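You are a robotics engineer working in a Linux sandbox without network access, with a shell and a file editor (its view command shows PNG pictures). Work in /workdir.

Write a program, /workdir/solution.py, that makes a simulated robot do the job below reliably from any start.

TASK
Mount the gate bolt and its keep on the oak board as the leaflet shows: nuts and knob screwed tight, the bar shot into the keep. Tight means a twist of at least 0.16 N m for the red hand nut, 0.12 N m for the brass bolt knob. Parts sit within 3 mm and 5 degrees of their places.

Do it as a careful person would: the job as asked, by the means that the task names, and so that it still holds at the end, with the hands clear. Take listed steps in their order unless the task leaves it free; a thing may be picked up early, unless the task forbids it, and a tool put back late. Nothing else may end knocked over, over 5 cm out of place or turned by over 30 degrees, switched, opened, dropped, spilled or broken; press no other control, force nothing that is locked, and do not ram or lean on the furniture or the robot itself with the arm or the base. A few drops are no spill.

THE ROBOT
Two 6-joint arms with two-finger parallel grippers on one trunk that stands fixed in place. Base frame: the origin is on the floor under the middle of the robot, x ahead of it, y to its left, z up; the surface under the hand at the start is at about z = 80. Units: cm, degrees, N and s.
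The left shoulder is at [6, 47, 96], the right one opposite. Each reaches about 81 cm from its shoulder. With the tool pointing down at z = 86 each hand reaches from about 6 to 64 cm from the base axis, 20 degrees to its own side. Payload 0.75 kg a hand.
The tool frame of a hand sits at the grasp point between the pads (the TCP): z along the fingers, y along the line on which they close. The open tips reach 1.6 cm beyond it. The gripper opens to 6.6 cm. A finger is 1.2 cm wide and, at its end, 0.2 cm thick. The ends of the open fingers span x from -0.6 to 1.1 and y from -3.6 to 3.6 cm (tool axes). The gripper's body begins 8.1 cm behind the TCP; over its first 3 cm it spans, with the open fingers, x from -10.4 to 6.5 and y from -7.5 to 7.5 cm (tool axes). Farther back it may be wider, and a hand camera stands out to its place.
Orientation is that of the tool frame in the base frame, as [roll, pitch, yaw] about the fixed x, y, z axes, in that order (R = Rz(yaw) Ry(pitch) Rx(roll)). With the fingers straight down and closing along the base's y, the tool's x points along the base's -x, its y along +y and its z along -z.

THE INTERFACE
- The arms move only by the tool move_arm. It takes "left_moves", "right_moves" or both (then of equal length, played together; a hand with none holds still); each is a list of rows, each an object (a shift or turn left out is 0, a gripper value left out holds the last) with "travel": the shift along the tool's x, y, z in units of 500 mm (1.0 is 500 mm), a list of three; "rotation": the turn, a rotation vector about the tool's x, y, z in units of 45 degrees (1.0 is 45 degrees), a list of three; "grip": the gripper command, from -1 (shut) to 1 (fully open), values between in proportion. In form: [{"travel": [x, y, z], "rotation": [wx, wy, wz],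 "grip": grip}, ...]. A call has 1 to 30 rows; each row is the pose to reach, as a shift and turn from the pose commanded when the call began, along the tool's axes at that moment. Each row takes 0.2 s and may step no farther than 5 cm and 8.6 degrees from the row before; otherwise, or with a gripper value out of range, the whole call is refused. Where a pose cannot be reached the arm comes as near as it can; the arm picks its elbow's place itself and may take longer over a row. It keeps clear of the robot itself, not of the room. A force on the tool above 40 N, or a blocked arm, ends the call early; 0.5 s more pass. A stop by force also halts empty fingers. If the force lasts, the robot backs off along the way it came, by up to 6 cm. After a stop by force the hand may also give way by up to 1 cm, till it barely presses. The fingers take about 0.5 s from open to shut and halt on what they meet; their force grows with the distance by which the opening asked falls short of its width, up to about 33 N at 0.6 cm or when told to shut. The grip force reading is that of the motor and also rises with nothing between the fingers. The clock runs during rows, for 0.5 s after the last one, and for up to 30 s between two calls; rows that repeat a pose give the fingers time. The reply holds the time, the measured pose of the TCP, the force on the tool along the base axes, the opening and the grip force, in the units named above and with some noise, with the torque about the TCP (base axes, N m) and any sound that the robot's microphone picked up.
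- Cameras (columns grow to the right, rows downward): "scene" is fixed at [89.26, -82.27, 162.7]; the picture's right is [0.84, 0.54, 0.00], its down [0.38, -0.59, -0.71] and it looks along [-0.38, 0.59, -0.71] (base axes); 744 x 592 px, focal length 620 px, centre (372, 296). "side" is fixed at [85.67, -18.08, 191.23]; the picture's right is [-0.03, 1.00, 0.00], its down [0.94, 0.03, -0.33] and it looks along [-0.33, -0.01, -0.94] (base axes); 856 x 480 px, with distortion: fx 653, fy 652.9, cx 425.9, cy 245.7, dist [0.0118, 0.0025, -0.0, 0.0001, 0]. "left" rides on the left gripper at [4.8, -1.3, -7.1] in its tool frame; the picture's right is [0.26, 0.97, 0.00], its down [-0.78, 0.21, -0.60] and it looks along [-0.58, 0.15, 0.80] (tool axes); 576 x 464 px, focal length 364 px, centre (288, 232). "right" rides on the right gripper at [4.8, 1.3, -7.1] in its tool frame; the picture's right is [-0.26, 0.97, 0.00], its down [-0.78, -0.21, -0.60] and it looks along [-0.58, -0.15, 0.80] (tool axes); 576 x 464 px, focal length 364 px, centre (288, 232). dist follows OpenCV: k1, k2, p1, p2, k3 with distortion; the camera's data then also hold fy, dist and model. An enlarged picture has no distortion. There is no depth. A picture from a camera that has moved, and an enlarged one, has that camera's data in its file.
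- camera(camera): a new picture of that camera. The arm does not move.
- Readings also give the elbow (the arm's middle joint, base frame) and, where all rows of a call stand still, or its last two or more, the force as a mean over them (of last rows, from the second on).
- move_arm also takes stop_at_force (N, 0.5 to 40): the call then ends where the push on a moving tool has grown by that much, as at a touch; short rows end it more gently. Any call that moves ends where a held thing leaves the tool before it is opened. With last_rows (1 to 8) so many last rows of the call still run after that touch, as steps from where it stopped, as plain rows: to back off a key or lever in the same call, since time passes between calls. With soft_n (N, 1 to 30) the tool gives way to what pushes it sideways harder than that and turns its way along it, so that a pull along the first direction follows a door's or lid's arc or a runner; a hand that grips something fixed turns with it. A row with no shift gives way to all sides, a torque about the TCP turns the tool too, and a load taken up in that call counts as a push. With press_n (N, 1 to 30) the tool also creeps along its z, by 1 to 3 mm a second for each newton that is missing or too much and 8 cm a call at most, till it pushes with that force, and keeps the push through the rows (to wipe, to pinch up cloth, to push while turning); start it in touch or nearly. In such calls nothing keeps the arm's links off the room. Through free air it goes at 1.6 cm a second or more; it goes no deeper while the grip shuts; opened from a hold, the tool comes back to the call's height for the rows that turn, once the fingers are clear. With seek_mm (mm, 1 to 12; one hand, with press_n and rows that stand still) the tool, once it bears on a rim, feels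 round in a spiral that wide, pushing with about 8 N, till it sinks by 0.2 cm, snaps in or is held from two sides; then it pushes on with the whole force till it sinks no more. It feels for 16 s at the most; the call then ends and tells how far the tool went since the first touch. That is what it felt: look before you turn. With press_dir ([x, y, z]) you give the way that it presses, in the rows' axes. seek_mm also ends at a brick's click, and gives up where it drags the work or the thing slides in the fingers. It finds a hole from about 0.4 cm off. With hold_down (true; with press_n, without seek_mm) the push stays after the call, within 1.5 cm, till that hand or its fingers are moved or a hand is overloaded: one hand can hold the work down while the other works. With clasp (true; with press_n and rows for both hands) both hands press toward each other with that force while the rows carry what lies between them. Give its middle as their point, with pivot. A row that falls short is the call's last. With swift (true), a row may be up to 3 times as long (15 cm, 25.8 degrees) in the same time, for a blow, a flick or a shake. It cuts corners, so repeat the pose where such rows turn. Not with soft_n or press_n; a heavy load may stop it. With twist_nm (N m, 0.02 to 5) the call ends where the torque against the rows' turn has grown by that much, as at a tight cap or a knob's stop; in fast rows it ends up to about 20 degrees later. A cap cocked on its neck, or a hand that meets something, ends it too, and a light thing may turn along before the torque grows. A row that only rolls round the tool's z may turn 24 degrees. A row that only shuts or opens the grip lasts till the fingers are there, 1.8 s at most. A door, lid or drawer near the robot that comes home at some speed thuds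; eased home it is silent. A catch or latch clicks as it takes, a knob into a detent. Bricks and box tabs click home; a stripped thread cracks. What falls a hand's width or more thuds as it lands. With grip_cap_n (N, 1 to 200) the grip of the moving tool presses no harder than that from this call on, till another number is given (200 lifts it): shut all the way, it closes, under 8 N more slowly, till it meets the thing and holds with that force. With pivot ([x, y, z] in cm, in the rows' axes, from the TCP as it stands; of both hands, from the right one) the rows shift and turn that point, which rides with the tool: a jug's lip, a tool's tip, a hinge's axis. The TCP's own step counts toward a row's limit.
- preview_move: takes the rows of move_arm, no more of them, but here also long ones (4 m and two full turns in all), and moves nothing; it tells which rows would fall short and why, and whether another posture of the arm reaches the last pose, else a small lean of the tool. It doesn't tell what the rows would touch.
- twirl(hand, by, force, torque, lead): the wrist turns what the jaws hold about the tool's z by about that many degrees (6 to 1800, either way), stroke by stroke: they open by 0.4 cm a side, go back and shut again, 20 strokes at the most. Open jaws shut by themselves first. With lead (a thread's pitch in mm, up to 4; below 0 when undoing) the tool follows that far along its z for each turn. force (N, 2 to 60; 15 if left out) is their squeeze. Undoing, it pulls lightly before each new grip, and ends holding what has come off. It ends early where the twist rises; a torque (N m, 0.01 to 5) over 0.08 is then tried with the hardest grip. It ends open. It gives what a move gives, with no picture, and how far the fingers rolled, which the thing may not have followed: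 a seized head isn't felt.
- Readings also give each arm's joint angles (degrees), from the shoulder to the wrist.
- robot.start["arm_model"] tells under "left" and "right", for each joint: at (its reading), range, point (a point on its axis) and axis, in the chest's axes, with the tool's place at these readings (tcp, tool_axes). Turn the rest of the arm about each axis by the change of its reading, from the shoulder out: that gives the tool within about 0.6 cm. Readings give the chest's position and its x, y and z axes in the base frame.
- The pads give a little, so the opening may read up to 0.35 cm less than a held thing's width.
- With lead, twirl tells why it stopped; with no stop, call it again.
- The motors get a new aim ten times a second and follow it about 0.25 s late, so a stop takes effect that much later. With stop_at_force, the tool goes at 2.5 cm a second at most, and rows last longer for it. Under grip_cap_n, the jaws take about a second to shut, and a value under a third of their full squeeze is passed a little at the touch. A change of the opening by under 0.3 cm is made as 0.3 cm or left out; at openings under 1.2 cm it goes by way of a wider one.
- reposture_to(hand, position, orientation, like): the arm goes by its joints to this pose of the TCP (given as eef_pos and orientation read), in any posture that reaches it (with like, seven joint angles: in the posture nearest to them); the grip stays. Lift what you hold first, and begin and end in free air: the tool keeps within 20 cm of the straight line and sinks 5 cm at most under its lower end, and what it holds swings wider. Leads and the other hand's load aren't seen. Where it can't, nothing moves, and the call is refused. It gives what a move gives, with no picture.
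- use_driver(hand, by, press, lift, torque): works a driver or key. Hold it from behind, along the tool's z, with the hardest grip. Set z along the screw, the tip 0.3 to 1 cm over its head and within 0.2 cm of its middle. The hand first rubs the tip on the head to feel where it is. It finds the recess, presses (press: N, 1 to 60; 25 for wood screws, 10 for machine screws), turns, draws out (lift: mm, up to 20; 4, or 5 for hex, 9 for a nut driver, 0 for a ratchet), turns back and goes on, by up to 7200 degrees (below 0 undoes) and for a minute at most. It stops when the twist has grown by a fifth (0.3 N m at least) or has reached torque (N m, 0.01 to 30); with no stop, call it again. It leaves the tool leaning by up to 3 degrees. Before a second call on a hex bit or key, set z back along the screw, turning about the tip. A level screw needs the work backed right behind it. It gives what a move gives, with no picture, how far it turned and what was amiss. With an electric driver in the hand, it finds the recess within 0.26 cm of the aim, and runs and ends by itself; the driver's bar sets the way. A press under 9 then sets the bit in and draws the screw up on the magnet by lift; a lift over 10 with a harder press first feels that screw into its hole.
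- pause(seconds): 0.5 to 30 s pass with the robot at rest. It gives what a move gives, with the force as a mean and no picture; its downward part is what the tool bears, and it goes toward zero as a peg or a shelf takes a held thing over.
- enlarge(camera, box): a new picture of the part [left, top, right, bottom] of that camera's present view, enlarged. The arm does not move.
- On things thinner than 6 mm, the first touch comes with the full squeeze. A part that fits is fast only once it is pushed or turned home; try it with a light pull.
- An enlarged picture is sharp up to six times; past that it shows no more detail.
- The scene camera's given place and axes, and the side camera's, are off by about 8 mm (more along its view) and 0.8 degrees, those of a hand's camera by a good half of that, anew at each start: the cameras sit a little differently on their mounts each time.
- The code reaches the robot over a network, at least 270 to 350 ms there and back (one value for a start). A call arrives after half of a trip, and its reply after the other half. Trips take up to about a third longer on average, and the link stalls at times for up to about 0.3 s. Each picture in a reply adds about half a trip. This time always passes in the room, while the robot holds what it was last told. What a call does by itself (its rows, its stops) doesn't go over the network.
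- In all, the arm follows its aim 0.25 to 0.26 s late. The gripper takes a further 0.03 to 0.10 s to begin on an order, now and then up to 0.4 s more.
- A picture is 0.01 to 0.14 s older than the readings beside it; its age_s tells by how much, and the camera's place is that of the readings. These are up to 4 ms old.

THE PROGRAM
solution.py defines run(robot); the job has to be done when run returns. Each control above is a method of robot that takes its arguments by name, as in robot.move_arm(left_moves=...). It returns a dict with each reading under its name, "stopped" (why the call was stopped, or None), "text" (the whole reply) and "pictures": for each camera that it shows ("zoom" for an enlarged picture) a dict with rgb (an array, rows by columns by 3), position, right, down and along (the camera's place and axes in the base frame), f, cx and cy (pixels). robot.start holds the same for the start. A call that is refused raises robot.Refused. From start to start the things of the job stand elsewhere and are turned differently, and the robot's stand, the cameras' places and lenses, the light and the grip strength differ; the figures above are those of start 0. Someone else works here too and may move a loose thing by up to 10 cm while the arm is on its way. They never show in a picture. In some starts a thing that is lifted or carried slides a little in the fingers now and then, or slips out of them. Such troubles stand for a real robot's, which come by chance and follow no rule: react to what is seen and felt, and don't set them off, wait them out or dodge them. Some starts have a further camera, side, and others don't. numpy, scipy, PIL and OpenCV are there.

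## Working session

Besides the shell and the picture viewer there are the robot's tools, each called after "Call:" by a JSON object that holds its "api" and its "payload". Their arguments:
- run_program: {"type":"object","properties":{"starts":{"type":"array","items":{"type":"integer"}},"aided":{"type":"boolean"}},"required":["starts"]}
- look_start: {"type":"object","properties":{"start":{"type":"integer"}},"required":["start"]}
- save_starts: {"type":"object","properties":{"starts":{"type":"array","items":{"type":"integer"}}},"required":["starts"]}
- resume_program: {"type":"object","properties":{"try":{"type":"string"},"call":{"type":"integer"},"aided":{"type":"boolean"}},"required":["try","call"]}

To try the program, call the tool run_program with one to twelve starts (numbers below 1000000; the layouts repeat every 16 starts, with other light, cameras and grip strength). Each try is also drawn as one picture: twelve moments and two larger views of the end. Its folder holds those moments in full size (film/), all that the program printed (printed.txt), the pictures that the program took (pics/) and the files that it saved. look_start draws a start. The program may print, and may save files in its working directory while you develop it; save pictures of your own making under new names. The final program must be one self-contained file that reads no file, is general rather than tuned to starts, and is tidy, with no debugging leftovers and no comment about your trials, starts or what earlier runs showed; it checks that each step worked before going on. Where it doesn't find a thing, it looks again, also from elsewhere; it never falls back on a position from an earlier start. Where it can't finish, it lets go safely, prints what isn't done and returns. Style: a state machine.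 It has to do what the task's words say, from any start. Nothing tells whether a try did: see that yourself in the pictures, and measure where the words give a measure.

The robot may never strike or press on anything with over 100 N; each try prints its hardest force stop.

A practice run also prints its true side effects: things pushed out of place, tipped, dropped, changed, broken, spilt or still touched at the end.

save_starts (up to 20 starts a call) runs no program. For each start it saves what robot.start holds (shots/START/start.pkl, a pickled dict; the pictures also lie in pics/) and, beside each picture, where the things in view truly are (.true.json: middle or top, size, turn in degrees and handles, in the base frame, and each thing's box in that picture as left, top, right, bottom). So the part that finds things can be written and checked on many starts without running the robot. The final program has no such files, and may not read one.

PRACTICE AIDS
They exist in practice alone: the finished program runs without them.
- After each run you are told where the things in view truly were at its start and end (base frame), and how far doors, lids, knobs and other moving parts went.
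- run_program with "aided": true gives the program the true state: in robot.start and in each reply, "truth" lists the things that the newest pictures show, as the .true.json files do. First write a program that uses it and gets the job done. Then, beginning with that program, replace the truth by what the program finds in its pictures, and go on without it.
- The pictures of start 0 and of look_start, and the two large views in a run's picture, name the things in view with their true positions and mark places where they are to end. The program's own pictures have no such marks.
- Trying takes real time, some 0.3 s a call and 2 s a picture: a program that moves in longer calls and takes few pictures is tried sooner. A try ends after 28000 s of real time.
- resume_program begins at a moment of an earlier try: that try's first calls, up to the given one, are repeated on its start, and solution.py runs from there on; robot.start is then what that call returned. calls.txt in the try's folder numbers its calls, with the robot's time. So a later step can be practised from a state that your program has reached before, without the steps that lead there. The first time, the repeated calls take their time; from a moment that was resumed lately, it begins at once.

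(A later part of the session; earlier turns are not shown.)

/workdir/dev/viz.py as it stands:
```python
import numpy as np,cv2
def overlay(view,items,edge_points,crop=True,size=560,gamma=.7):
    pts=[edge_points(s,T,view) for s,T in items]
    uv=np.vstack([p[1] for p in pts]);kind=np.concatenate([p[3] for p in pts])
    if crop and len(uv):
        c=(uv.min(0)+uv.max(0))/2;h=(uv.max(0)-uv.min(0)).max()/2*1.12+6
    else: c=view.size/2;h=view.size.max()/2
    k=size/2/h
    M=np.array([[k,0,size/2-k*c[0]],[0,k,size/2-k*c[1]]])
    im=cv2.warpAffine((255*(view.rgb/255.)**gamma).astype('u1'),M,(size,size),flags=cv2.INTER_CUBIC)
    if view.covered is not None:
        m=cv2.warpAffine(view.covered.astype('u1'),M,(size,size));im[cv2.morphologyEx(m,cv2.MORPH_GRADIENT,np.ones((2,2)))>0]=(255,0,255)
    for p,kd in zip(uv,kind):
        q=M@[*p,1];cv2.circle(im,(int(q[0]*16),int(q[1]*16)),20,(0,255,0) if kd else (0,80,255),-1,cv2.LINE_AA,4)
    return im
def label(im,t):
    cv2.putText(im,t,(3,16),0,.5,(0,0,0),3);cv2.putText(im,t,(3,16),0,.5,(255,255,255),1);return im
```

```bash
cd /workdir && cat dev/src/60_plan.py; cat dev/dev.py
```

```text
# ---------------------------------------------------------------- grips, and the leaflet's steps

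MOUNT, GIVE, CARRY = "mount", "give", "carry"


@dataclass(eq=False)
class Grip:
    T: np.ndarray  # the tool's pose in the part's frame
    width: float
    opening: float
    use: str  # to mount the part, to give it to the other hand, or only to carry it elsewhere
    cost: float


def grips(use, tips, approach, closing, width, opening, cost=0.0, leans=(0, 10, 20, 28, 36), slant=0):
    """Grips with the fingertips at a point, leaning either way about the line on which they close.
    With a slant they meet the part's faces askew, and tip it as they shut."""
    R = np.stack([np.cross(closing, approach), closing, approach], 1)
    return [Grip(pose(R, tips) @ shift(0, 0, -0.3 * np.sin(np.radians(abs(lean))) - width * abs(slant) / 120)
                 @ turn(askew * X) @ turn(lean * Y) @ shift(-PAD), width, opening, use, cost + (lean / 20) ** 2)
            for lean in sorted({sign * lean for lean in leans for sign in (-1, 1)}) for askew in {-slant, slant}]


FAR = 0, 10, 20, 28, 36, 45
GRIPS = {
    PLATE: grips(MOUNT, (-4.7, 0, 0.6), -Z, Y, 1.94, 3.6, 0.3)
    + grips(MOUNT, (0, 0, -0.1), -Z, Y, 5.8, 6.6, 1.2, (0, 10, 20))
    + [grip for x in (-4.7, 4.7) for use, slant in ((GIVE, 0), (CARRY, 12))
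       for grip in grips(use, (x, 0, 0.6), -Z, Y, 1.94, 3.8, 0.4 + slant / 6, FAR, slant)]
    + [grip for x in (-5, 5) for grip in grips(CARRY, (x, 0, 1.0), -Z, X, 2.0, 3.8, 6, FAR[2:], 8)],
    KEEP: grips(MOUNT, (0, 0, 1.1), -Z, Y, 1.94, 3.8) + grips(CARRY, (0, 0, 0.8), -Z, Y, 1.94, 3.8, 1.5, FAR, 12)
    + grips(CARRY, (0, 0, -0.05), -Z, X, 3.0, 4.6, 2.0) + grips(CARRY, (0, 0, 1.0), -Z, X, 2.0, 3.8, 6, FAR[2:], 8),
    NUT: grips(MOUNT, (0, 0, 2.1), -Z, Y, 2.38, 4.0, leans=(0,))
    + grips(CARRY, (0, 0, 1.9), -Z, Y, 2.38, 4.0, 0.3, FAR[1:])
    + grips(GIVE, (0.4, 0, 0.7), X, Y, 1.3, 3.0, 0, FAR) + grips(GIVE, (0, 0, 1.0), Z, Y, 1.3, 3.0, 0, FAR),
    KNOB: grips(MOUNT, (0, 0, 3.45), -Z, Y, 2.5, 4.1, leans=(7,))[:1]  # leaning so that the camera sees the shank
    + grips(GIVE, (0.4, 0, 1.7), X, Y, 1.1, 3.0, 0, FAR) + grips(GIVE, (0, 0, 2.0), Z, Y, 1.1, 3.0, 1.0),
    BAR: grips(MOUNT, (-1.2, 0, -0.3), -Z, Y, 1.3, 3.2)
    + [grip for x in (-2.2, 2.2) for approach, closing in ((Y, Z), (-Y, Z), (Z, Y))
       for grip in grips(GIVE, x * X + 0.35 * approach, approach, closing, 1.3, 3.2, leans=(0, 14, 28))]
    + [grip for x in (-4, 0, 4) for approach, closing in ((Y, Z), (-Y, Z), (Z, Y), (-Z, Y))
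       for opening, cost, leans, slant in ((3.4, 2 + abs(x) / 2, (0, 20, 34), 12), (2.3, 12, (0, 44), 19))
       for grip in grips(CARRY, x * X + 0.35 * approach, approach, closing, 1.3, opening, cost, leans, slant)],
}
SCREWING = {NUT: GRIPS[NUT][0], KNOB: grips(MOUNT, (0, 0, 3.45), -Z, Y, 2.5, 4.1, leans=(0,))[0]}
BAR_ENDS = grips(CARRY, (-7.6, 0, -0.25), -Z, Y, 1.3, 3.2, leans=(0, 10, 20, 28))
BAR_NUDGES = grips(CARRY, (-9.7, 0, -0.3), -Z, Y, 0.0, 0.0, leans=(0, 10, 20, 28))
ROUND = NUT, KNOB


def spins(kind):
    """The turns that leave a part looking the same."""
    return [turn(a * Z) for a in range(0, 360, 20)] if kind in ROUND else ABOUT


def levelled(kind, T):
    """A round part's pose, put quite upright if it nearly is, or else with its y level."""
    axis = T[:3, 2]
    if kind not in ROUND:
        return T
    if abs(axis[2]) > 0.97:
        about = shift(0, 0, 2.3)
        return pose(swing(axis, Z * np.sign(axis[2])) @ T[:3, :3], apply(T, about[:3, 3])) @ inv(about)
    y = unit(np.cross(Z, axis))
    T = pose(np.stack([np.cross(y, axis), y, axis], 1), T[:3, 3])
    return shift(0, 0, max(0.0, TABLE - 0.3 - corners(kind.boxes, T)[:, 2].min())) @ T


def alike(kind, T, known):
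    """Of the poses in which a part looks as it does at T, the one nearest to a known pose."""
    if kind in ROUND:
        return pose(swing(known[:3, 2], T[:3, 2]) @ known[:3, :3], T[:3, 3])
    return max((T @ spin for spin in ABOUT), key=lambda A: A[:3, 0] @ known[:3, 0])


def gripped(kind, T):
    """A part's pose in the tool's frame once the fingers have squared and centred it."""
    if kind in ROUND:
        R = swing(T[:3, 2], unit(T[:3, 2] * [1, 0, 1]))
    else:
        axis = max(T[:3, :3].T, key=lambda a: abs(a[1]))
        R = swing(axis, Y * np.sign(axis[1]))
    T = shift(PAD) @ pose(R) @ shift(-PAD) @ T
    return shift(0, -T[1, 3], 0) @ T


@dataclass(eq=False)
class Step:
    name: str
    kind: Kind
    place: np.ndarray  # on the oak board
    entry: float = 0.0  # how high over its place the part first meets the studs, or the hole
    thread: float = 0.0  # how much of that is screwed
    torque: float = 0.0

    @property
    def way(self):
        """The poses on the oak board through which the hand takes the part without letting go."""
        if self.kind is BAR:
            return [shift(x, 0, BAR_Z) for x in (BAR_START, BAR_BALANCED)]
        return [self.place @ shift(0, 0, self.thread)]


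BAR_X, BAR_Z, BAR_START, BAR_BALANCED, REAR_GUIDE, PITCH = 0.0, 0.95, -17.25, -9.45, PLATE_X - 6, 0.1
GATES = np.array([REAR_GUIDE, PLATE_X + 4, KEEP_X - 1]) - 8.5  # where the bar's middle is as its nose meets a guide
STEPS = [Step("bolt plate", PLATE, shift(PLATE_X, 0, 0), STUD_TOP), Step("keep", KEEP, shift(KEEP_X, 0, 0), STUD_TOP),
         *(Step(f"nut {i + 1}", NUT, shift(*xy, SHEET), 0.9, 0.7, 0.28) for i, xy in enumerate(STUDS)),
         Step("bar", BAR, shift(BAR_X, 0, BAR_Z)), Step("knob", KNOB, shift(BAR_X, 0, BAR_Z - 0.05), 0.72, 0.62, 0.22)]


# ---------------------------------------------------------------- planning

HOVER = 6.0
FINE = tuple(np.r_[0:3:0.2, 3:6:0.6])


class Room:
    """The table, the robot's stand, boxes on the table and, as balls, the other arm."""

    def __init__(self, boxes, balls=None):
        boxes = [box((-200, -200, 0), (200, 200, TABLE)), box((-50, -60, 0), (18.8, 60, 83.5)), *boxes]
        self.inverse = np.array([inv(middle)[:3] for middle, _ in boxes])
        self.half, self.balls = np.array([half for _, half in boxes]), balls

    def gaps(self, balls):
        d = np.abs(self.inverse @ np.c_[balls[:, :3], np.ones(len(balls))].T) - self.half[..., None]
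        d = np.linalg.norm(np.maximum(d, 0), axis=1) + np.minimum(d.max(1), 0)
        gaps = d.min(0) - balls[:, 3]
        return gaps if self.balls is None else np.minimum(gaps, apart(balls, self.balls))


def leeway(gaps, balls, T):
    """The least share of the gap that a hand at T should keep; the fingertips may all but touch."""
    back = (apply(T, PAD) - balls[:, :3]) @ T[:3, 2]
    slack = np.maximum(0.5 - 0.2 * back, 0)
    return ((gaps + slack) / (np.clip(0.2 + 0.16 * back, 0.2, 2.5) + slack)).min()


def crowding(share):
    return 12 * max(0.0, 1 - share) ** 2 if share > 0.1 else np.inf


def stretch(arm, T):
    """What it costs in reach to have the tool at a pose, or at each of many."""
    wrist = T[..., :3, :3] @ arm.chain.wrist + T[..., :3, 3]
    spare = arm.chain.length - np.linalg.norm(wrist - arm.chain.shoulder, axis=-1)
    return np.where(spare > 0.7, (np.maximum(8 - spare, 0) / 3) ** 2, np.inf)


def strain(arm, T, opening, room, back=HOVER):
    """What it costs to work with the tool at a pose, coming from behind it and going off upwards."""
    cost = stretch(arm, T)
    joints = [arm.chain.solve(A, margin) if np.isfinite(cost) else None
              for A, margin in ((T, 7), (T @ shift(0, 0, -back), 3), (shift(0, 0, back / 2) @ T, 3))]
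    if any(q is None for q in joints) or np.ptp(joints, axis=0).max() > 45:
        return np.inf
    balls = [arm.bulk(q, opening) for q in joints[:2]]
    share = min(leeway(room.gaps(b), b, T) for b in balls)
    return cost + crowding(share) + (joints[0][5] / 170) ** 4 + 3 * (1 - ramp(joints[0][4], 20, 45))


def cheapest(bounds, exact, limit=150):
    """The least of exact(i), a cost with what goes with it; bounds[i] is known not to exceed that cost."""
    best = np.inf, None
    for i in np.argsort(bounds)[:limit]:
        if bounds[i] >= best[0] - 0.05:
            break
        best = min(best, exact(i), key=lambda found: found[0])
    return best


def from_over(T):
    """Whether a tool pose suits a thing that lies on the table."""
    return T[2, 2] < -0.62 and abs(T[2, 1]) < 0.36


@dataclass(eq=False)
class Pick:
    arm: Arm
    thing: Thing
    spin: np.ndarray
    grip: Grip
    cost: float = 0.0
    spot: np.ndarray = None  # where the part is to be set down again, if it can't go on in this grip

    @property
    def T(self):
        return self.spin @ self.grip.T


class Planner:
    """Chooses how the part for one step gets into a hand that can mount it."""

    RELAY, HANDOVER = 4.0, 8.0

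    def __init__(self, bench, arms, step):
        self.bench, self.arms, self.step, self.kind = bench, arms, step, step.kind
        self.room = Room(bench.boxes(step.name))
        self.onward = functools.cache(self.onward)

    def mounting(self, arm, G, opening):
        """The cost of mounting a part that is held with the tool at G in its frame, and the part's spin."""
        costs = [np.mean([strain(arm, self.bench.oak.T @ T @ spin @ G, opening, self.room, 4.0) for T in self.step.way])
                 for spin in spins(self.kind)[:1 if self.kind is BAR else None]]
        lean = angle(G[:3, 2], -Z) / (20 if self.kind is BAR else 13)
        return 1.5 * min(costs) + lean ** 2, spins(self.kind)[np.argmin(costs)]

    def farthest(self, arm, G, opening, x):
        """How far on the oak board a hand at G in the bar's frame can take the bar's middle from x."""
        for x in np.arange(x, BAR_X + 0.2, 0.1):
            T = self.bench.oak.T @ shift(x + 0.1, 0, BAR_Z) @ G
            q, balls = arm.chain.solve(T), placed(T, hand_balls(opening, arm.sign, FINE))
            if q is None or self.room.gaps(balls[balls[:, 2] > T[2, 3] - 0.8]).min() < 0.2:
                break
        return min(x, BAR_X)

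    def pushing(self, options, x):
        """The best of these grips, and the arm for it, to move the bar on from x."""
        def cost(arm, grip):
            end = self.farthest(arm, grip.T, grip.width, x)
            way = [self.bench.oak.T @ shift(at, 0, BAR_Z) @ grip.T for at in (x, max(x, end - 0.6))]
            useless = np.inf if end < min(x + 1, BAR_X) else 0
            return useless + grip.cost + BAR_X - end + sum(strain(arm, T, grip.opening, self.room, 4.0) for T in way)

        picks = [Pick(arm, None, np.eye(4), grip, cost(arm, grip)) for arm in self.arms for grip in options]
        return min((pick for pick in picks if np.isfinite(pick.cost)), key=lambda pick: pick.cost, default=None)

    def arc(self, arm, grip):
        """The longest run of spins, in degrees from first to last, through which a hand can screw the part."""
        def roll(spin):
            T = self.bench.oak.T @ self.step.place @ turn(spin * Z) @ grip.T
            q = arm.chain.solve(T, 7)
            balls = None if q is None else arm.bulk(q, grip.opening)
            return q[5] if q is not None and leeway(self.room.gaps(balls), balls, T) > 0.35 else np.nan

        rolls = [roll(-5 * i) for i in range(72)]
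        goes_on = np.diff(rolls + rolls) > 0
        runs = [list(run) for free, run in itertools.groupby(range(len(goes_on)), goes_on.__getitem__) if free]
        run = max(runs, key=len, default=[0])
        return -5 * run[0], -5 * (run[-1] + 1)

    def meeting(self, giver, G, opening):
        """The cost of handing a part over, with the part's pose for that and the taker's spin and grip."""
        taker, = (arm for arm in self.arms if arm is not giver)
        giving, takes = placed(G, hand_balls(opening, giver.sign, FINE)), []
        for spin, grip in itertools.product(spins(self.kind), GRIPS[self.kind]):
            if grip.use == MOUNT:
                balls = placed(spin @ grip.T, hand_balls(grip.opening, taker.sign, FINE))
                cost = crowding(leeway(apart(balls, giving) - 0.5, balls, spin @ grip.T))
                if np.isfinite(cost):
                    takes.append(Pick(taker, None, spin, grip, cost + grip.cost + self.onward(taker, grip)))
        if not takes:
            return np.inf, None
        x = max(self.bench.front + 8, 34)
        hands = np.array([shift(x, y, TABLE + 11) @ turn(bearing * Z) @ turn(-giver.sign * lean * X)
                          @ pointing_down((0, 0, 0), roll) for y in (-4, 4) for bearing in (-25, 0, 25)
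                          for lean in (25, 35, 45, 55, 65, 75) for roll in range(0, 360, 15)])
        parts = hands @ inv(G)
        taking = parts[:, None] @ np.array([take.T for take in takes])
        extra = 3 * (1 + hands[:, None, 2, 2]) ** 2 + 3 * (1 + taking[..., 2, 2]) ** 2 + [t.cost for t in takes]

        def exact(index):
            i, j = np.unravel_index(index, extra.shape)
            cost = strain(giver, hands[i], opening, self.room)
            cost += strain(taker, taking[i, j], takes[j].grip.opening, self.room) if np.isfinite(cost) else 0
            return cost + extra[i, j], (parts[i], takes[j])

        return cheapest((extra + stretch(giver, hands)[:, None] + stretch(taker, taking)).ravel(), exact)

    def onward(self, arm, grip):
        """The cost of all that follows once that arm has the part in that grip."""
        if grip.use == MOUNT:
            return self.mounting(arm, grip.T, grip.opening)[0]
        return self.HANDOVER + self.meeting(arm, grip.T, grip.opening)[0] if grip.use == GIVE else np.inf

    def picks(self, thing):
        """All ways of taking a part as it lies, wherever that may be."""
        lying = self.kind in ROUND and abs(thing.T[2, 2]) < 0.97
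        turns = [(turn(a * Z), abs(a) / 10) for a in (0, -18, 18)] if lying else [(T, 0) for T in spins(self.kind)]
        return [Pick(arm, thing, spin, grip, grip.cost + cost) for spin, cost in turns for grip in GRIPS[self.kind]
                if from_over(thing.T @ spin @ grip.T) for arm in self.arms]

    def best_of(self, picks, T, room):
        """The cheapest of these picks on a part at the pose T."""
        def exact(i):
            return picks[i].cost + strain(picks[i].arm, T @ picks[i].T, picks[i].grip.opening, room), picks[i]

        return cheapest([pick.cost + stretch(pick.arm, T @ pick.T) for pick in picks], exact, 40)

    def spots(self, thing):
        """Poses in which a part can be set down much as it lies, each with a cost for uneven ground."""
        T, bench = thing.T, self.bench
        up = max((sign * axis for axis in T[:3, :3].T for sign in (-1, 1)), key=lambda axis: axis[2])
        R = T[:3, :3] if self.kind in ROUND else swing(up, Z) @ T[:3, :3]
        P = corners(self.kind.boxes, pose(R))
        rest = pose(R, -np.r_[(P.min(0) + P.max(0))[:2] / 2, P[:, 2].min()])
        ground, poses, costs = bench.ground(thing), [], []
        for yaw in range(0, 360, 20):
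            outline = footprint(self.kind.boxes, turn(yaw * Z) @ rest, 2) > 0.1
            wider = cv2.dilate(outline.astype("u1"), np.ones((3, 3)))
            high, low = cv2.dilate(ground, wider), cv2.erode(ground, wider)
            if self.kind in (PLATE, BAR):
                xy = (np.indices(outline.shape).T - len(outline) // 2) @ (rot(yaw * Z) @ R)[:2, :2]
                quarters = [outline & (a * xy[..., 0] > 1.5) & (b * xy[..., 1] > (1.5 if self.kind is PLATE else -9))
                            for a in (-1, 1) for b in (-1, 1)]
                low = np.min([cv2.dilate(ground, quarter.astype("u1")) for quarter in quarters], 0)
            free = (high < 4) & (high - low < (1.0 if self.kind in (PLATE, BAR) else 0.1))
            free[1::2] = free[:, 1::2] = False
            places = np.tile(turn(yaw * Z) @ rest, (free.sum(), 1, 1))
            places[:, :3, 3] += bench.grid[free] + high[free, None] * Z
            poses.append(places)
            costs.append(4 * (high - low)[free] + 2 * ramp(bench.front - bench.grid[free, 0], -10, -3))
        return np.concatenate(poses), np.concatenate(costs), Thing(self.kind, rest)

    def relay(self, thing, firsts, room, onward=True):
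        """The cheapest of these picks together with a spot for the part, from which it can go on if that is asked."""
        poses, costs, resting = self.spots(thing)
        costs = costs + 0.02 * np.linalg.norm(poses[:, :3, 3] - thing.T[:3, 3], axis=1)
        legs = [firsts, self.with_onward(self.picks(resting))] if onward else [firsts]
        bounds = costs + sum(np.min([p.cost + stretch(p.arm, poses @ p.T) for p in picks] or np.inf, 0)
                             for picks in legs)

        def exact(i):
            found = [self.best_of(picks, poses[i], room) for picks in legs]
            return costs[i] + sum(cost for cost, _ in found), found[0][1] and replace(found[0][1], spot=poses[i])

        return cheapest(bounds, exact)

    def with_onward(self, picks):
        picks = [replace(pick, cost=pick.cost + self.onward(pick.arm, pick.grip)) for pick in picks]
        return [pick for pick in picks if np.isfinite(pick.cost)]

    def fetch(self, things):
        """The best pick among these parts, or None."""
        best, options = (np.inf, None), []
        for thing in things:
            room = Room(self.bench.boxes(thing))
            picks = [replace(p, cost=p.cost + strain(p.arm, thing.T @ p.T, p.grip.opening, room))
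                     for p in self.picks(thing)]
            picks = sorted((pick for pick in picks if np.isfinite(pick.cost)), key=lambda pick: pick.cost)
            best = min([best] + [(pick.cost, pick) for pick in self.with_onward(picks)], key=lambda f: f[0])
            options += [(thing, picks[:30], room)] if picks else []
        for thing, picks, room in options:
            if picks[0].cost + self.RELAY < best[0]:
                cost, pick = self.relay(thing, picks, room)
                best = min(best, (cost + self.RELAY, pick), key=lambda f: f[0])
        return best[1] and replace(best[1], cost=best[0])
"""development wrapper: trace, overlays, snapshots"""
import sys,os,pickle,time,traceback,io
sys.path.insert(0,'/workdir/dev')
import cv2;cv2.setNumThreads(1)
import sol,numpy as np
from sol import *
from viz import overlay,label
np.set_printoptions(precision=2,suppress=True,linewidth=200)
class G:n=0;clock=0;job=None;truth=None;fits=[];f=None;ov=0
def log(*a):G.f.write(f'[{G.n} {G.clock:.0f}s] '+' '.join(str(x) for x in a)+'\n');G.f.flush()
class Rob:
    def __init__(s,robot):s.robot=robot;s.start=robot.start;s.Refused=robot.Refused;s.calls=open('moves.txt','w')
    def __getattr__(s,name):
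        def call(**kw):
            try:r=getattr(s.robot,name)(**kw)
            except s.Refused as e:log('REFUSED',e);raise
            G.n+=1;G.clock=r.get('clock',G.clock)
            if r.get('truth'):G.truth=r['truth']
            if r.get('stopped'):log('STOP',r['stopped'])
            if name=='move_arm':
                sd='left' if 'left_moves' in kw else 'right';t=r['text']
                s.calls.write(f"{G.n} {G.clock} {sd[0]} rows{len(kw[sd+'_moves'])} p{r[sd+'_eef_pos']} F{r[sd+'_ft_force']} M{r[sd+'_moment']} w{r[sd+'_grip_width']} f{r[sd+'_finger_force']}\n");s.calls.flush()
                for l in t.split('\n'):
                    if any(w in l.lower() for w in('sound','heard','thud','crack','click','short','itself')):log('TEXT',l[:200])
            return r
        return call
REG={}
for k in (OAK,TRAY,LEAFLET,PLATE,KEEP,BAR,NUT,KNOB):REG['k'+k.name]=k
for s in STEPS:REG['s'+s.name]=s
def snap(job):
    ids={id(v):k for k,v in REG.items()}
    class P(pickle.Pickler):
        def persistent_id(s,o):
            if isinstance(o,Rob):return 'robot'
            if isinstance(o,np.ndarray) and o.ndim==3 and o.dtype=='u1':return 'rgb'
            return ids.get(id(o))
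    for a in job.hands.arms:a.reply={k:v for k,v in a.reply.items() if k not in('pictures','truth')}
    import gzip
    with gzip.open(f'snap/{G.n}.pkl.gz','wb',1) as f:P(f).dump(job)
def unsnap(path,robot):
    import gzip
    class U(pickle.Unpickler):
        def persistent_load(s,k):return robot if k=='robot' else None if k=='rgb' else REG[k]
    return U(gzip.open(path,'rb')).load()
FIT=sol.fit
def fit_(sights,T,*a,**k):
    r=FIT(sights,T,*a,**k)
    if G.fits is not None:G.fits.append((sights,r,T))
    return r
sol.fit=fit_
def show(name,best=False):
    if not G.fits:return ''
    sights,(T,share),T0=max(G.fits,key=lambda f:f[1][1]) if best else G.fits[-1]
    try:
        im=np.hstack([overlay(v,[(s,T)],edge_points,crop=False,size=480) for s,v in sights[-2:]])
        cv2.imwrite(f'ov/{G.n:04d}_{name}.jpg',label(im,f'{G.n} {name} {share:.2f}')[...,::-1],[1,82])
    except Exception as e:log('ov fail',e)
    d=inv(T0)@T
    return f'share {share:.2f} d{d[:3,3]} {rotvec(d[:3,:3])}'
def wrap(owner,name,after,fits=False):
    f=getattr(owner,name)
    def g(*a,**k):
        if fits:G.fits=[]
        r='FAIL'
        try:r=f(*a,**k);return r
        finally:
            try:log(name,after(a,k,r))
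            except Exception as e:log(name,'log fail',repr(e))
            if fits:G.fits=None
    setattr(owner,name,g)
def brief(T):return f'{T[:3,3]} z{T[:3,2]} yaw{angle_about(Z,X,T[:3,0]):.1f}'
SO=Hands.sight_oak
def sight_oak_(h,arm,points,but=None,*a,**k):
    T0=h.bench.oak.T;v=SO(h,arm,points,but,*a,**k)
    if G.job.state not in(State.SCREW,) or G.job.strokes<1:
        os.makedirs('dump',exist_ok=True)
        pickle.dump(dict(T0=T0,T=h.bench.oak.T,points=points,but=but,state=G.job.state.name,step=G.job.step.name,mounted={n:(t.kind.name,t.T) for n,t in h.bench.mounted.items()},
            views=[(cv2.imencode('.jpg',x.rgb,[1,96])[1],x.T,x.f,x.c,np.packbits(x.covered)) for x in v]),open(f'dump/{G.n}.pkl','wb'))
    return v
Hands.sight_oak=sight_oak_
wrap(Hands,'align_scene',lambda a,k,r:show('scene',True)+f' {sorted(round(float(f[1][1]),2) for f in G.fits)}',True)
def watch_log(a,k,r):
    F=G.fits;G.fits=F[:2];s=show('sceneoak',True);G.fits=F[2:];return s+' | '+show('scenebar',True)+f' {[round(float(f[1][1]),2) for f in G.fits]} rel '+brief(inv(a[0].bench.oak.T)@a[1].load)
wrap(Hands,'watch_bar',watch_log,True)
wrap(Hands,'is_fast',lambda a,k,r:f'{r}')
wrap(Hands,'sight_move',lambda a,k,r:f'{r} of {a[3]} shares {[round(float(f[1][1]),2) for f in G.fits]}'+show('move',True)[:0],True)
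wrap(Hands,'is_down',lambda a,k,r:f'{r} {difference(a[1].load,a[2])}')
wrap(Job,'feed',lambda a,k,r:f'{r} gate {a[2]:.2f} x {a[0].bar_x(a[1]):.2f}')
wrap(Hands,'sight_oak',lambda a,k,r:show('oak',True)+' '+brief(a[0].bench.oak.T),True)
wrap(Hands,'sight_marks',lambda a,k,r:' | '.join(f'{f[1][1]:.2f} {(inv(f[2])@f[1][0]@shift(np.mean(a[2],0)))[:2,3]-np.mean(a[2],0)[:2]} {rotvec((inv(f[2])@f[1][0])[:3,:3])[2]:.2f}' for f in G.fits)+show('marks',True)[:0],True)
wrap(Hands,'sight_held',lambda a,k,r:show('held',True)+f' w{a[1].width} nominal {a[1].held.T[:3,3]}',True)
wrap(Hands,'grasp',lambda a,k,r:show('grasp')+f' w{a[1].width}',True)
wrap(Bench,'refit',lambda a,k,r:a[1]+' '+show('refit')+' '+brief(a[0].mounted[a[1]].T),True)
wrap(Hands,'close_in',lambda a,k,r:f'miss {a[1].miss(a[2],PAD)} w{a[1].width}')
wrap(Hands,'wind',lambda a,k,r:f'{r} {a[3]:.0f} twist {a[1].twist:.3f} q5 {a[1].q[5]:.0f}')
wrap(Hands,'lower',lambda a,k,r:f'{r if r=="FAIL" else round(r,2)} part-goal {difference(a[1].T@a[1].held.T,a[2])} entry {a[3]}')
wrap(Hands,'travel',lambda a,k,r:f'{a[1].side} to {a[2][:3,3]} lean {angle(a[2][:3,2],-Z):.0f} miss {a[1].miss(a[2])[:3]} q {a[1].q.round()}')
wrap(Arm,'settle',lambda a,k,r:f'{r}' if r=='FAIL' else f'{r:.3f} miss {a[0].miss(a[1],a[2])}')
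wrap(Planner,'fetch',lambda a,k,r:r and f'{r.arm.side} {r.grip.use} cost {r.cost:.1f} thing {brief(r.thing.T)} spot {None if r.spot is None else r.spot[:3,3]}')
def bench_log(a,k,r):
    B=a[0];return f'missed {[m.name for m in r]} oak {B.oak and brief(B.oak.T)} '+' '.join(f'\n      {t.kind.name} {brief(t.T)}' for t in B.loose)
wrap(Bench,'survey',bench_log)
wrap(sol,'measure_joints',lambda a,k,r:f'{r} {[x.offsets for x in a[0]]}')
FOL=Arm.follow
def follow_(a,path,learn=True,*x,**k):
    q0=a.q;r=FOL(a,path,learn,*x,**k)
    with open('lead.txt','a') as f:f.write(' '.join(f'{x:.4f}' for x in np.r_[G.n,a.sign,learn and not r,a.held.kind.weight if a.held else 0,a.aim-a.read,a.heading,path[-1]-q0,path[-1]-a.q,a.chain.slopes(a.q)[2],a.q,len(path)])+'\n')
    return r
Arm.follow=follow_
IDF=sol.identify
def identify_(kind,poses,views):
    if len(views)>1:return IDF(kind,poses,views)
    T,share=IDF(kind,poses,views);G.fits=[([(kind.shape,views[0])],(T,share),poses[0])];log('identify',kind.name,show('first'));G.fits=None;return T,share
sol.identify=identify_
def runner(resume=None,until=None,prepare=None,limit=3000):
    def run(robot):
        G.f=open('trace.txt','w');G.fits=None;os.makedirs('snap',exist_ok=True);os.makedirs('ov',exist_ok=True);R=Rob(robot)
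        if resume:G.n=resume[1];job=unsnap(f'/workdir/runs/{resume[0]}/snap/{resume[1]}.pkl.gz',R)
        else:job=Job(R)
        G.job=job;job.bench.__dict__.setdefault('refuted',[])
        for a in job.hands.arms:
            if resume:a.astray=True
        if resume and not hasattr(job.hands,'scene'):job.hands.robot=R;job.hands.scene=View(R.camera(camera='scene')['pictures']['scene'])
        if prepare:prepare(job,R)
        P=print
        def pr(*a):
            log('PRINT',*a)
            if not str(a[0]).endswith(': done'):P(f'[{G.n}]',*a)
        sol.print=pr
        try:
            while job.state is not State.DONE and G.clock<limit:
                if until and until(job):break
                log('=====',job.state.name,job.step.name,f'cpu {time.process_time():.0f}')
                if G.n and job.state not in(State.SCREW,):snap(job)
                job.advance()
        except Exception:log(traceback.format_exc());P(traceback.format_exc()[-700:])
        import resource
        P(f'end {G.clock:.0f}s todo {len(job.todo)} cpu {time.process_time():.0f} rss {resource.getrusage(0).ru_maxrss//1024}')
    return run
```

Call:
{"api": "run_program", "payload": {"starts": [48,53,55,59,60,61,62,63]}}

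```text
start 48: the program ran to its end; ended at 2037 s after 1013 calls; force stops 0; side effects: none; picture: runs/038_start48/film.png
truly, at the start (base frame, cm): bolt plate middle [40.2, 26.5, 82.7], turned -90.0 degrees; bolt keep middle [30.4, 26.0, 81.9], turned 18.0 degrees; square steel bar middle [50.3, 22.1, 80.6], turned -74.0 degrees; red hand nut middle [32.4, 15.9, 82.3], turned 136.0 degrees; red hand nut middle [37.8, -1.9, 81.4], turned -179.0 degrees; red hand nut middle [43.6, 11.9, 82.3], turned 64.0 degrees; brass bolt knob middle [50.4, 9.4, 81.2], turned 22.0 degrees; oak sample board middle [40.0, -15.0, 82.4], turned -90.0 degrees; gate bolt parts board middle [37.2, 17.5, 80.9], turned -90.0 degrees; twenty-two millimetre spanner middle [53.8, -3.9, 80.4], turned -88.0 degrees; blue padlock shackle middle [62.5, 22.5, 80.6], slid to 0.95 (shut 0.0, open 0.9)
truly, at the end (base frame, cm): bolt plate middle [39.8, -14.8, 84.6], turned 90.0 degrees; bolt keep middle [39.7, -23.6, 84.6], turned -90.0 degrees; square steel bar middle [39.8, -16.8, 84.5], turned -90.0 degrees; red hand nut middle [37.7, -23.5, 85.3], turned 114.0 degrees; red hand nut middle [41.8, -13.9, 85.3], turned 94.0 degrees; red hand nut middle [37.8, -15.8, 85.3], turned 96.0 degrees; brass bolt knob middle [39.8, -16.8, 86.9], turned -20.0 degrees; gate bolt leaflet middle [37.7, -52.7, 93.3], turned -93.0 degrees; gate bolt parts board middle [37.2, 17.5, 80.9], turned -90.0 degrees; oak sample board middle [39.8, -16.9, 82.4], turned -90.0 degrees
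truly, parts that move: blue padlock shackle slides from 0 (shut) to 9 (open) mm: 9.5 at the start, 9.5 to 9.5 on the way, 9.5 at the end; small padlock shackle slides from 0 (shut) to 8 (open) mm: 8 at the start, 8 to 8 on the way, 8 at the end; big padlock shackle slides from 0 (shut) to 11 (open) mm: 10.5 at the start, 10.5 to 10.5 on the way, 10.5 at the end; vice jaw slides from 0 (shut) to 80 (open) mm: -0 at the start, -0 to -0 on the way, -0 at the end; vice screw bar turns from 0 (shut) to 200 (open) degrees: -0 at the start, -0 to -0 on the way, -0 at the end
[773] bar, shoot: the bar does not go home
end 2036s todo 0 cpu 216 rss 311

start 53: the program ran to its end; ended at 1658 s after 816 calls; force stops 0; side effects: none; picture: runs/038_start53/film.png
truly, at the start (base frame, cm): bolt plate middle [43.9, 12.3, 82.4], turned 60.0 degrees; bolt keep middle [41.5, -11.0, 81.9], turned 129.0 degrees; square steel bar middle [28.3, 9.3, 81.6], turned -71.0 degrees; red hand nut middle [42.0, -2.0, 82.3], turned -90.0 degrees; red hand nut middle [49.8, -11.5, 81.4], turned -163.0 degrees; red hand nut middle [49.0, -5.1, 81.4], turned -46.0 degrees; brass bolt knob middle [27.5, -20.4, 81.2], turned 170.0 degrees; gate bolt parts board middle [37.0, 0.5, 80.9], turned -90.0 degrees; oak sample board middle [40.0, -30.0, 82.4], turned -90.0 degrees; blue padlock shackle middle [62.5, 7.5, 80.6], slid to 0.95 (shut 0.0, open 0.9); twenty-two millimetre spanner middle [53.8, -18.9, 80.4], turned -88.0 degrees
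truly, at the end (base frame, cm): bolt plate middle [37.9, -28.4, 84.6], turned -94.0 degrees; bolt keep middle [37.4, -37.0, 84.6], turned 87.0 degrees; square steel bar middle [37.8, -30.3, 84.5], turned 86.0 degrees; red hand nut middle [35.8, -29.3, 85.3], turned -69.0 degrees; red hand nut middle [39.9, -27.5, 85.3], turned -121.0 degrees; red hand nut middle [35.4, -36.9, 85.3], turned 28.0 degrees; brass bolt knob middle [37.8, -30.3, 86.9], turned 145.0 degrees; oak sample board middle [37.7, -30.4, 82.4], turned -93.0 degrees
truly, parts that move: blue padlock shackle slides from 0 (shut) to 9 (open) mm: 9.5 at the start, 9.5 to 9.5 on the way, 9.5 at the end; small padlock shackle slides from 0 (shut) to 8 (open) mm: 8 at the start, 8 to 8 on the way, 8 at the end; vice jaw slides from 0 (shut) to 80 (open) mm: -0 at the start, -0 to -0 on the way, -0 at the end; vice screw bar turns from 0 (shut) to 200 (open) degrees: -0 at the start, -0 to -0 on the way, -0 at the end; big padlock shackle slides from 0 (shut) to 11 (open) mm: 10.5 at the start, 10.5 to 10.5 on the way, 10.5 at the end
end 1658s todo 0 cpu 142 rss 301

start 55: the program ran to its end; ended at 2010 s after 926 calls; force stops 0; side effects: none; picture: runs/038_start55/film.png
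truly, at the start (base frame, cm): bolt plate middle [35.0, 29.5, 82.7], turned -90.0 degrees; bolt keep middle [23.6, 8.0, 81.9], turned 7.0 degrees; square steel bar middle [25.2, 35.8, 81.5], turned -109.0 degrees; red hand nut middle [34.6, 17.3, 82.3], turned -102.0 degrees; red hand nut middle [47.6, 30.1, 81.4], turned -139.0 degrees; red hand nut middle [43.7, 23.4, 81.4], turned -146.0 degrees; brass bolt knob middle [22.8, -1.8, 81.2], turned -64.0 degrees; oak sample board middle [35.0, -10.0, 82.4], turned -90.0 degrees; gate bolt parts board middle [32.0, 20.5, 80.9], turned -90.0 degrees; twenty-two millimetre spanner middle [48.8, 1.1, 80.4], turned -88.0 degrees; twenty-four millimetre spanner middle [49.6, -26.5, 80.5], turned 91.0 degrees; blue padlock shackle middle [57.5, 27.5, 80.6], slid to 0.95 (shut 0.0, open 0.9); small padlock shackle middle [64.6, -8.2, 85.2], slid to 0.8 (shut 0.0, open 0.8); blue padlock middle [61.3, 29.2, 80.9], turned -65.0 degrees; small padlock middle [64.6, -8.2, 81.6], turned 145.0 degrees; blue padlock key middle [63.2, 30.1, 80.9], turned -65.0 degrees
truly, at the end (base frame, cm): bolt plate middle [34.5, -7.2, 84.6], turned -91.0 degrees; bolt keep middle [34.3, -16.0, 84.6], turned -92.0 degrees; square steel bar middle [34.5, -9.2, 84.5], turned 89.0 degrees; red hand nut middle [36.5, -6.3, 85.3], turned -28.0 degrees; red hand nut middle [32.3, -15.9, 85.3], turned 18.0 degrees; red hand nut middle [32.5, -8.2, 85.3], turned -99.0 degrees; brass bolt knob middle [34.5, -9.2, 86.9], turned 171.0 degrees; gate bolt leaflet middle [33.5, -49.6, 93.3], turned -95.0 degrees; gate bolt parts board middle [32.0, 20.5, 80.9], turned -90.0 degrees; oak sample board middle [34.4, -9.3, 82.4], turned -91.0 degrees
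truly, parts that move: blue padlock shackle slides from 0 (shut) to 9 (open) mm: 9.5 at the start, 9.5 to 9.5 on the way, 9.5 at the end; small padlock shackle slides from 0 (shut) to 8 (open) mm: 8 at the start, 8 to 8 on the way, 8 at the end; vice jaw slides from 0 (shut) to 80 (open) mm: -0 at the start, -0 to -0 on the way, -0 at the end; big padlock shackle slides from 0 (shut) to 11 (open) mm: 10.5 at the start, 10.5 to 10.5 on the way, 10.5 at the end
[648] bar, insert: the bar is not seen in the left hand
end 2010s todo 0 cpu 176 rss 316

start 59: the program ran to its end; ended at 2324 s after 1093 calls; force stops 0; side effects: none; picture: runs/038_start59/film.png
truly, at the start (base frame, cm): bolt plate middle [41.5, 26.4, 82.2], turned 79.0 degrees; bolt keep middle [27.6, 7.3, 81.7], turned 130.0 degrees; square steel bar middle [26.7, 24.3, 80.6], turned 96.0 degrees; red hand nut middle [35.5, 14.8, 82.3], turned -171.0 degrees; red hand nut middle [58.4, 9.7, 81.4], turned -116.0 degrees; red hand nut middle [53.1, -3.1, 82.1], turned 68.0 degrees; brass bolt knob middle [48.6, 8.9, 81.2], turned -31.0 degrees; oak sample board middle [40.0, -20.0, 82.4], turned -90.0 degrees; gate bolt parts board middle [37.0, 10.5, 80.9], turned -90.0 degrees; twenty-two millimetre spanner middle [53.8, -8.9, 80.4], turned -88.0 degrees
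truly, at the end (base frame, cm): bolt plate middle [36.7, -19.7, 84.6], turned -87.0 degrees; bolt keep middle [37.2, -28.3, 84.6], turned -88.0 degrees; square steel bar middle [36.8, -21.6, 84.5], turned -87.0 degrees; red hand nut middle [38.7, -18.6, 85.3], turned 19.0 degrees; red hand nut middle [35.1, -28.4, 85.3], turned -28.0 degrees; red hand nut middle [34.8, -20.7, 85.3], turned -108.0 degrees; brass bolt knob middle [36.8, -21.6, 86.9], turned -21.0 degrees; oak sample board middle [36.8, -21.7, 82.4], turned -87.0 degrees; gate bolt parts board middle [37.0, 10.5, 80.9], turned -90.0 degrees
truly, parts that move: small padlock shackle slides from 0 (shut) to 8 (open) mm: 8 at the start, 8 to 8 on the way, 8 at the end; blue padlock shackle slides from 0 (shut) to 9 (open) mm: 9.5 at the start, 9.5 to 9.5 on the way, 9.5 at the end; big padlock shackle slides from 0 (shut) to 11 (open) mm: 10.5 at the start, 10.5 to 10.5 on the way, 10.5 at the end; vice jaw slides from 0 (shut) to 80 (open) mm: -0 at the start, -0 to -0 on the way, -0 at the end; vice screw bar turns from 0 (shut) to 200 (open) degrees: -0 at the start, -0 to -0 on the way, -0 at the end
[134] nut 1, pick: the nut is not where it was
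[685] bar, hand_over: the bar is not seen in the other hand
[836] bar, shoot: the bar does not go into the guide
end 2324s todo 0 cpu 243 rss 313

start 60: the program ran to its end; ended at 2636 s after 1330 calls; force stops 0; side effects: none; picture: runs/038_start60/film.png
truly, at the start (base frame, cm): bolt plate middle [54.4, 22.5, 81.5], turned -76.0 degrees; bolt keep middle [34.7, -4.7, 81.0], turned -179.0 degrees; square steel bar middle [53.7, 3.3, 80.6], turned 92.0 degrees; red hand nut middle [40.8, 22.4, 82.3], turned -77.0 degrees; red hand nut middle [31.7, 30.5, 81.4], turned 176.0 degrees; red hand nut middle [39.3, 27.1, 82.3], turned 121.0 degrees; brass bolt knob middle [31.5, 17.7, 81.2], turned -169.0 degrees; oak sample board middle [45.0, -10.0, 82.4], turned -90.0 degrees; gate bolt parts board middle [42.0, 20.5, 80.9], turned -90.0 degrees; twenty-two millimetre spanner middle [58.8, 1.1, 80.4], turned -88.0 degrees; twenty-four millimetre spanner middle [59.6, -26.5, 80.5], turned 91.0 degrees; small padlock shackle middle [74.6, -8.2, 85.2], slid to 0.8 (shut 0.0, open 0.8); gate bolt leaflet middle [42.1, -44.0, 93.3], turned -94.0 degrees; small padlock middle [74.6, -8.2, 81.6], turned 145.0 degrees
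truly, at the end (base frame, cm): bolt plate middle [43.0, -7.2, 84.6], turned -90.0 degrees; bolt keep middle [42.9, -15.8, 84.6], turned -91.0 degrees; square steel bar middle [43.0, -9.1, 84.5], turned 89.0 degrees; red hand nut middle [45.0, -6.1, 85.3], turned -117.0 degrees; red hand nut middle [41.0, -15.8, 85.3], turned 12.0 degrees; red hand nut middle [41.0, -8.1, 85.3], turned 85.0 degrees; brass bolt knob middle [43.0, -9.1, 86.9], turned 162.0 degrees; gate bolt leaflet middle [42.1, -44.0, 93.3], turned -94.0 degrees; gate bolt parts board middle [42.0, 20.5, 80.9], turned -90.0 degrees
truly, parts that move: small padlock shackle slides from 0 (shut) to 8 (open) mm: 8 at the start, 8 to 8 on the way, 8 at the end; big padlock shackle slides from 0 (shut) to 11 (open) mm: 10.5 at the start, 10.5 to 10.5 on the way, 10.5 at the end; blue padlock shackle slides from 0 (shut) to 9 (open) mm: 9.5 at the start, 9.5 to 9.5 on the way, 9.5 at the end; vice jaw slides from 0 (shut) to 80 (open) mm: -0 at the start, -0 to -0 on the way, -0 at the end
[98] bolt plate, check: the bolt plate does not lie in its place
[913] nut 3, tighten: the right hand closed to 0.0 cm, not on 2.4 cm
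[1104] knob, seat: the knob has tipped in the fingers
[1154] knob, survey: too little of the table is seen to check the arms against
end 2636s todo 0 cpu 277 rss 317

start 61: the program ran to its end; ended at 1287 s after 583 calls; force stops 0; side effects: gb parts tipped; gb knob on the floor; gb parts on the floor; gb board was pushed out of place; gb bolt is still touched; picture: runs/038_start61/film.png
truly, at the start (base frame, cm): bolt plate middle [50.6, 19.0, 82.4], turned 95.0 degrees; bolt keep middle [37.0, -7.1, 81.9], turned -136.0 degrees; square steel bar middle [35.6, 22.6, 81.5], turned 68.0 degrees; red hand nut middle [42.6, 6.5, 82.3], turned 7.0 degrees; red hand nut middle [42.6, -9.1, 82.3], turned 89.0 degrees; red hand nut middle [30.8, -1.8, 81.4], turned -3.0 degrees; brass bolt knob middle [34.5, 4.5, 81.2], turned 20.0 degrees; oak sample board middle [45.0, -25.0, 82.4], turned -90.0 degrees; gate bolt parts board middle [44.0, 7.3, 80.9], turned -90.0 degrees; twenty-two millimetre spanner middle [58.8, -13.9, 80.4], turned -88.0 degrees; blue padlock shackle middle [67.5, 12.5, 80.6], slid to 0.95 (shut 0.0, open 0.9); blue padlock middle [71.3, 14.2, 80.9], turned -65.0 degrees; blue padlock key middle [73.2, 15.1, 80.9], turned -65.0 degrees; vice jaw middle [67.0, 52.0, 87.0], slid to -0.0 (shut 0.0, open 8.0); twenty-four millimetre spanner middle [59.6, -41.5, 80.5], turned 91.0 degrees
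truly, at the end (base frame, cm): bolt plate middle [32.2, 5.3, 87.3], turned 101.0 degrees; bolt keep middle [30.5, 13.6, 85.2], turned 102.0 degrees; square steel bar middle [34.7, -5.6, 90.2], turned -76.0 degrees; red hand nut middle [32.4, 14.2, 85.9], turned -4.0 degrees; red hand nut middle [33.9, 6.8, 87.7], turned 124.0 degrees; red hand nut middle [30.3, 4.2, 88.2], turned -85.0 degrees; brass bolt knob middle [33.3, 12.4, 1.0], turned -45.0 degrees; oak sample board middle [31.9, 6.7, 84.6], turned 101.0 degrees; twenty-two millimetre spanner middle [60.0, -13.7, 80.4], turned -87.0 degrees; blue padlock shackle middle [67.5, 12.5, 80.6], slid to 0.95 (shut 0.0, open 0.9); small padlock shackle middle [74.6, -23.2, 85.2], slid to 0.8 (shut 0.0, open 0.8); twenty-four millimetre spanner middle [59.6, -41.5, 80.5], turned 91.0 degrees; blue padlock middle [71.3, 14.2, 80.9], turned -65.0 degrees; small padlock middle [74.6, -23.2, 81.6], turned 145.0 degrees
truly, parts that move: blue padlock shackle slides from 0 (shut) to 9 (open) mm: 9.5 at the start, 9.5 to 9.5 on the way, 9.5 at the end; vice jaw slides from 0 (shut) to 80 (open) mm: -0 at the start, -0 to -0 on the way, -0 at the end; small padlock shackle slides from 0 (shut) to 8 (open) mm: 8 at the start, 8 to 8 on the way, 8 at the end; vice screw bar turns from 0 (shut) to 200 (open) degrees: -0 at the start, -0 to -0 on the way, -0 at the end; green padlock shackle slides from 0 (shut) to 8 (open) mm: 8 at the start, 8 to 8 on the way, 8 at the end; big padlock shackle slides from 0 (shut) to 11 (open) mm: 10.5 at the start, 10.5 to 10.5 on the way, 10.5 at the end
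[515] bar, insert: the fixed camera does not show the oak board
[520] bar, recover: the right arm stopped in row 11 (right hand): the held thing left the tool; the commanded pose is now the measured one
[583] bar, insert: the oak board is not where it was
end 1286s todo 2 cpu 112 rss 312

start 62: the program ran to its end; ended at 1572 s after 736 calls; force stops 0; side effects: none; picture: runs/038_start62/film.png
truly, at the start (base frame, cm): bolt plate middle [48.4, 21.7, 81.8], turned 152.0 degrees; bolt keep middle [58.1, -13.1, 81.4], turned -35.0 degrees; square steel bar middle [49.6, 1.9, 81.5], turned 91.0 degrees; red hand nut middle [42.8, 1.3, 82.3], turned -112.0 degrees; red hand nut middle [36.9, 12.6, 82.3], turned 26.0 degrees; red hand nut middle [58.6, -1.6, 81.4], turned -147.0 degrees; brass bolt knob middle [32.0, -9.3, 81.4], turned -178.0 degrees; oak sample board middle [45.0, -30.0, 82.4], turned -90.0 degrees; gate bolt parts board middle [41.2, 4.1, 80.9], turned -89.0 degrees; twenty-two millimetre spanner middle [60.5, -18.1, 80.4], turned -90.0 degrees; twenty-four millimetre spanner middle [59.6, -46.5, 80.5], turned 91.0 degrees; small padlock shackle middle [74.6, -28.2, 85.2], slid to 0.8 (shut 0.0, open 0.8); small padlock middle [74.6, -28.2, 81.6], turned 145.0 degrees
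truly, at the end (base frame, cm): bolt plate middle [43.7, -28.5, 84.6], turned 90.0 degrees; bolt keep middle [43.7, -37.2, 84.6], turned -90.0 degrees; square steel bar middle [53.4, 3.3, 88.5], turned 104.0 degrees; red hand nut middle [45.7, -27.5, 85.3], turned -9.0 degrees; red hand nut middle [41.7, -29.5, 85.3], turned -54.0 degrees; red hand nut middle [41.6, -37.2, 85.3], turned 41.0 degrees; brass bolt knob middle [32.0, -9.1, 81.4], turned 115.0 degrees; oak sample board middle [43.7, -30.5, 82.4], turned -90.0 degrees
truly, parts that move: small padlock shackle slides from 0 (shut) to 8 (open) mm: 8 at the start, 8 to 8 on the way, 8 at the end; blue padlock shackle slides from 0 (shut) to 9 (open) mm: 9.5 at the start, 9.5 to 9.5 on the way, 9.5 at the end; vice jaw slides from 0 (shut) to 80 (open) mm: -0 at the start, -0 to -0 on the way, -0 at the end; vice screw bar turns from 0 (shut) to 200 (open) degrees: -0 at the start, -0 to -0 on the way, -0 at the end; big padlock shackle slides from 0 (shut) to 11 (open) mm: 10.5 at the start, 10.5 to 10.5 on the way, 10.5 at the end
[50] bolt plate, pick: the bolt plate is not where it was
[641] bar, hand_over: the bar's hole is not seen
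[693] bar, plan: the bar is not found
[736] bar, plan: the bar is not found
end 1571s todo 2 cpu 177 rss 312

start 63: the program ran to its end; ended at 1619 s after 737 calls; force stops 0; side effects: none; picture: runs/038_start63/film.png
truly, at the start (base frame, cm): bolt plate middle [41.9, 28.5, 82.6], turned 41.0 degrees; bolt keep middle [32.7, 2.7, 81.9], turned -149.0 degrees; square steel bar middle [29.6, 30.6, 81.5], turned 72.0 degrees; red hand nut middle [40.5, 12.7, 82.3], turned -91.0 degrees; red hand nut middle [59.7, 11.4, 81.4], turned 92.0 degrees; red hand nut middle [43.5, 5.3, 82.3], turned -158.0 degrees; brass bolt knob middle [48.7, 21.3, 81.0], turned -116.0 degrees; oak sample board middle [40.0, -15.0, 82.4], turned -90.0 degrees; twenty-two millimetre spanner middle [53.8, -3.9, 80.4], turned -88.0 degrees; gate bolt parts board middle [35.6, 15.3, 80.9], turned -91.0 degrees; twenty-four millimetre spanner middle [54.6, -31.5, 80.5], turned 91.0 degrees; small padlock shackle middle [69.6, -13.2, 85.2], slid to 0.8 (shut 0.0, open 0.8); blue padlock shackle middle [62.5, 22.5, 80.6], slid to 0.95 (shut 0.0, open 0.9); small padlock middle [69.6, -13.2, 81.6], turned 145.0 degrees; vice jaw middle [62.0, 62.0, 87.0], slid to -0.0 (shut 0.0, open 8.0); blue padlock middle [66.3, 24.2, 80.9], turned -65.0 degrees
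truly, at the end (base frame, cm): bolt plate middle [39.8, -12.9, 84.6], turned -90.0 degrees; bolt keep middle [39.8, -21.7, 84.6], turned -90.0 degrees; square steel bar middle [39.8, -14.9, 84.5], turned 90.0 degrees; red hand nut middle [41.9, -12.0, 85.3], turned 125.0 degrees; red hand nut middle [37.8, -21.7, 85.3], turned -135.0 degrees; red hand nut middle [37.9, -14.0, 85.3], turned -28.0 degrees; brass bolt knob middle [39.8, -14.9, 86.9], turned -113.0 degrees; gate bolt parts board middle [35.5, 15.4, 80.9], turned -91.0 degrees; gate bolt leaflet middle [37.2, -57.1, 93.3], turned -90.0 degrees; oak sample board middle [39.8, -15.0, 82.4], turned -90.0 degrees
truly, parts that move: small padlock shackle slides from 0 (shut) to 8 (open) mm: 8 at the start, 8 to 8 on the way, 8 at the end; blue padlock shackle slides from 0 (shut) to 9 (open) mm: 9.5 at the start, 9.5 to 9.5 on the way, 9.5 at the end; vice jaw slides from 0 (shut) to 80 (open) mm: -0 at the start, -0 to -0 on the way, -0 at the end; big padlock shackle slides from 0 (shut) to 11 (open) mm: 10.5 at the start, 10.5 to 10.5 on the way, 10.5 at the end
end 1619s todo 0 cpu 130 rss 304
```

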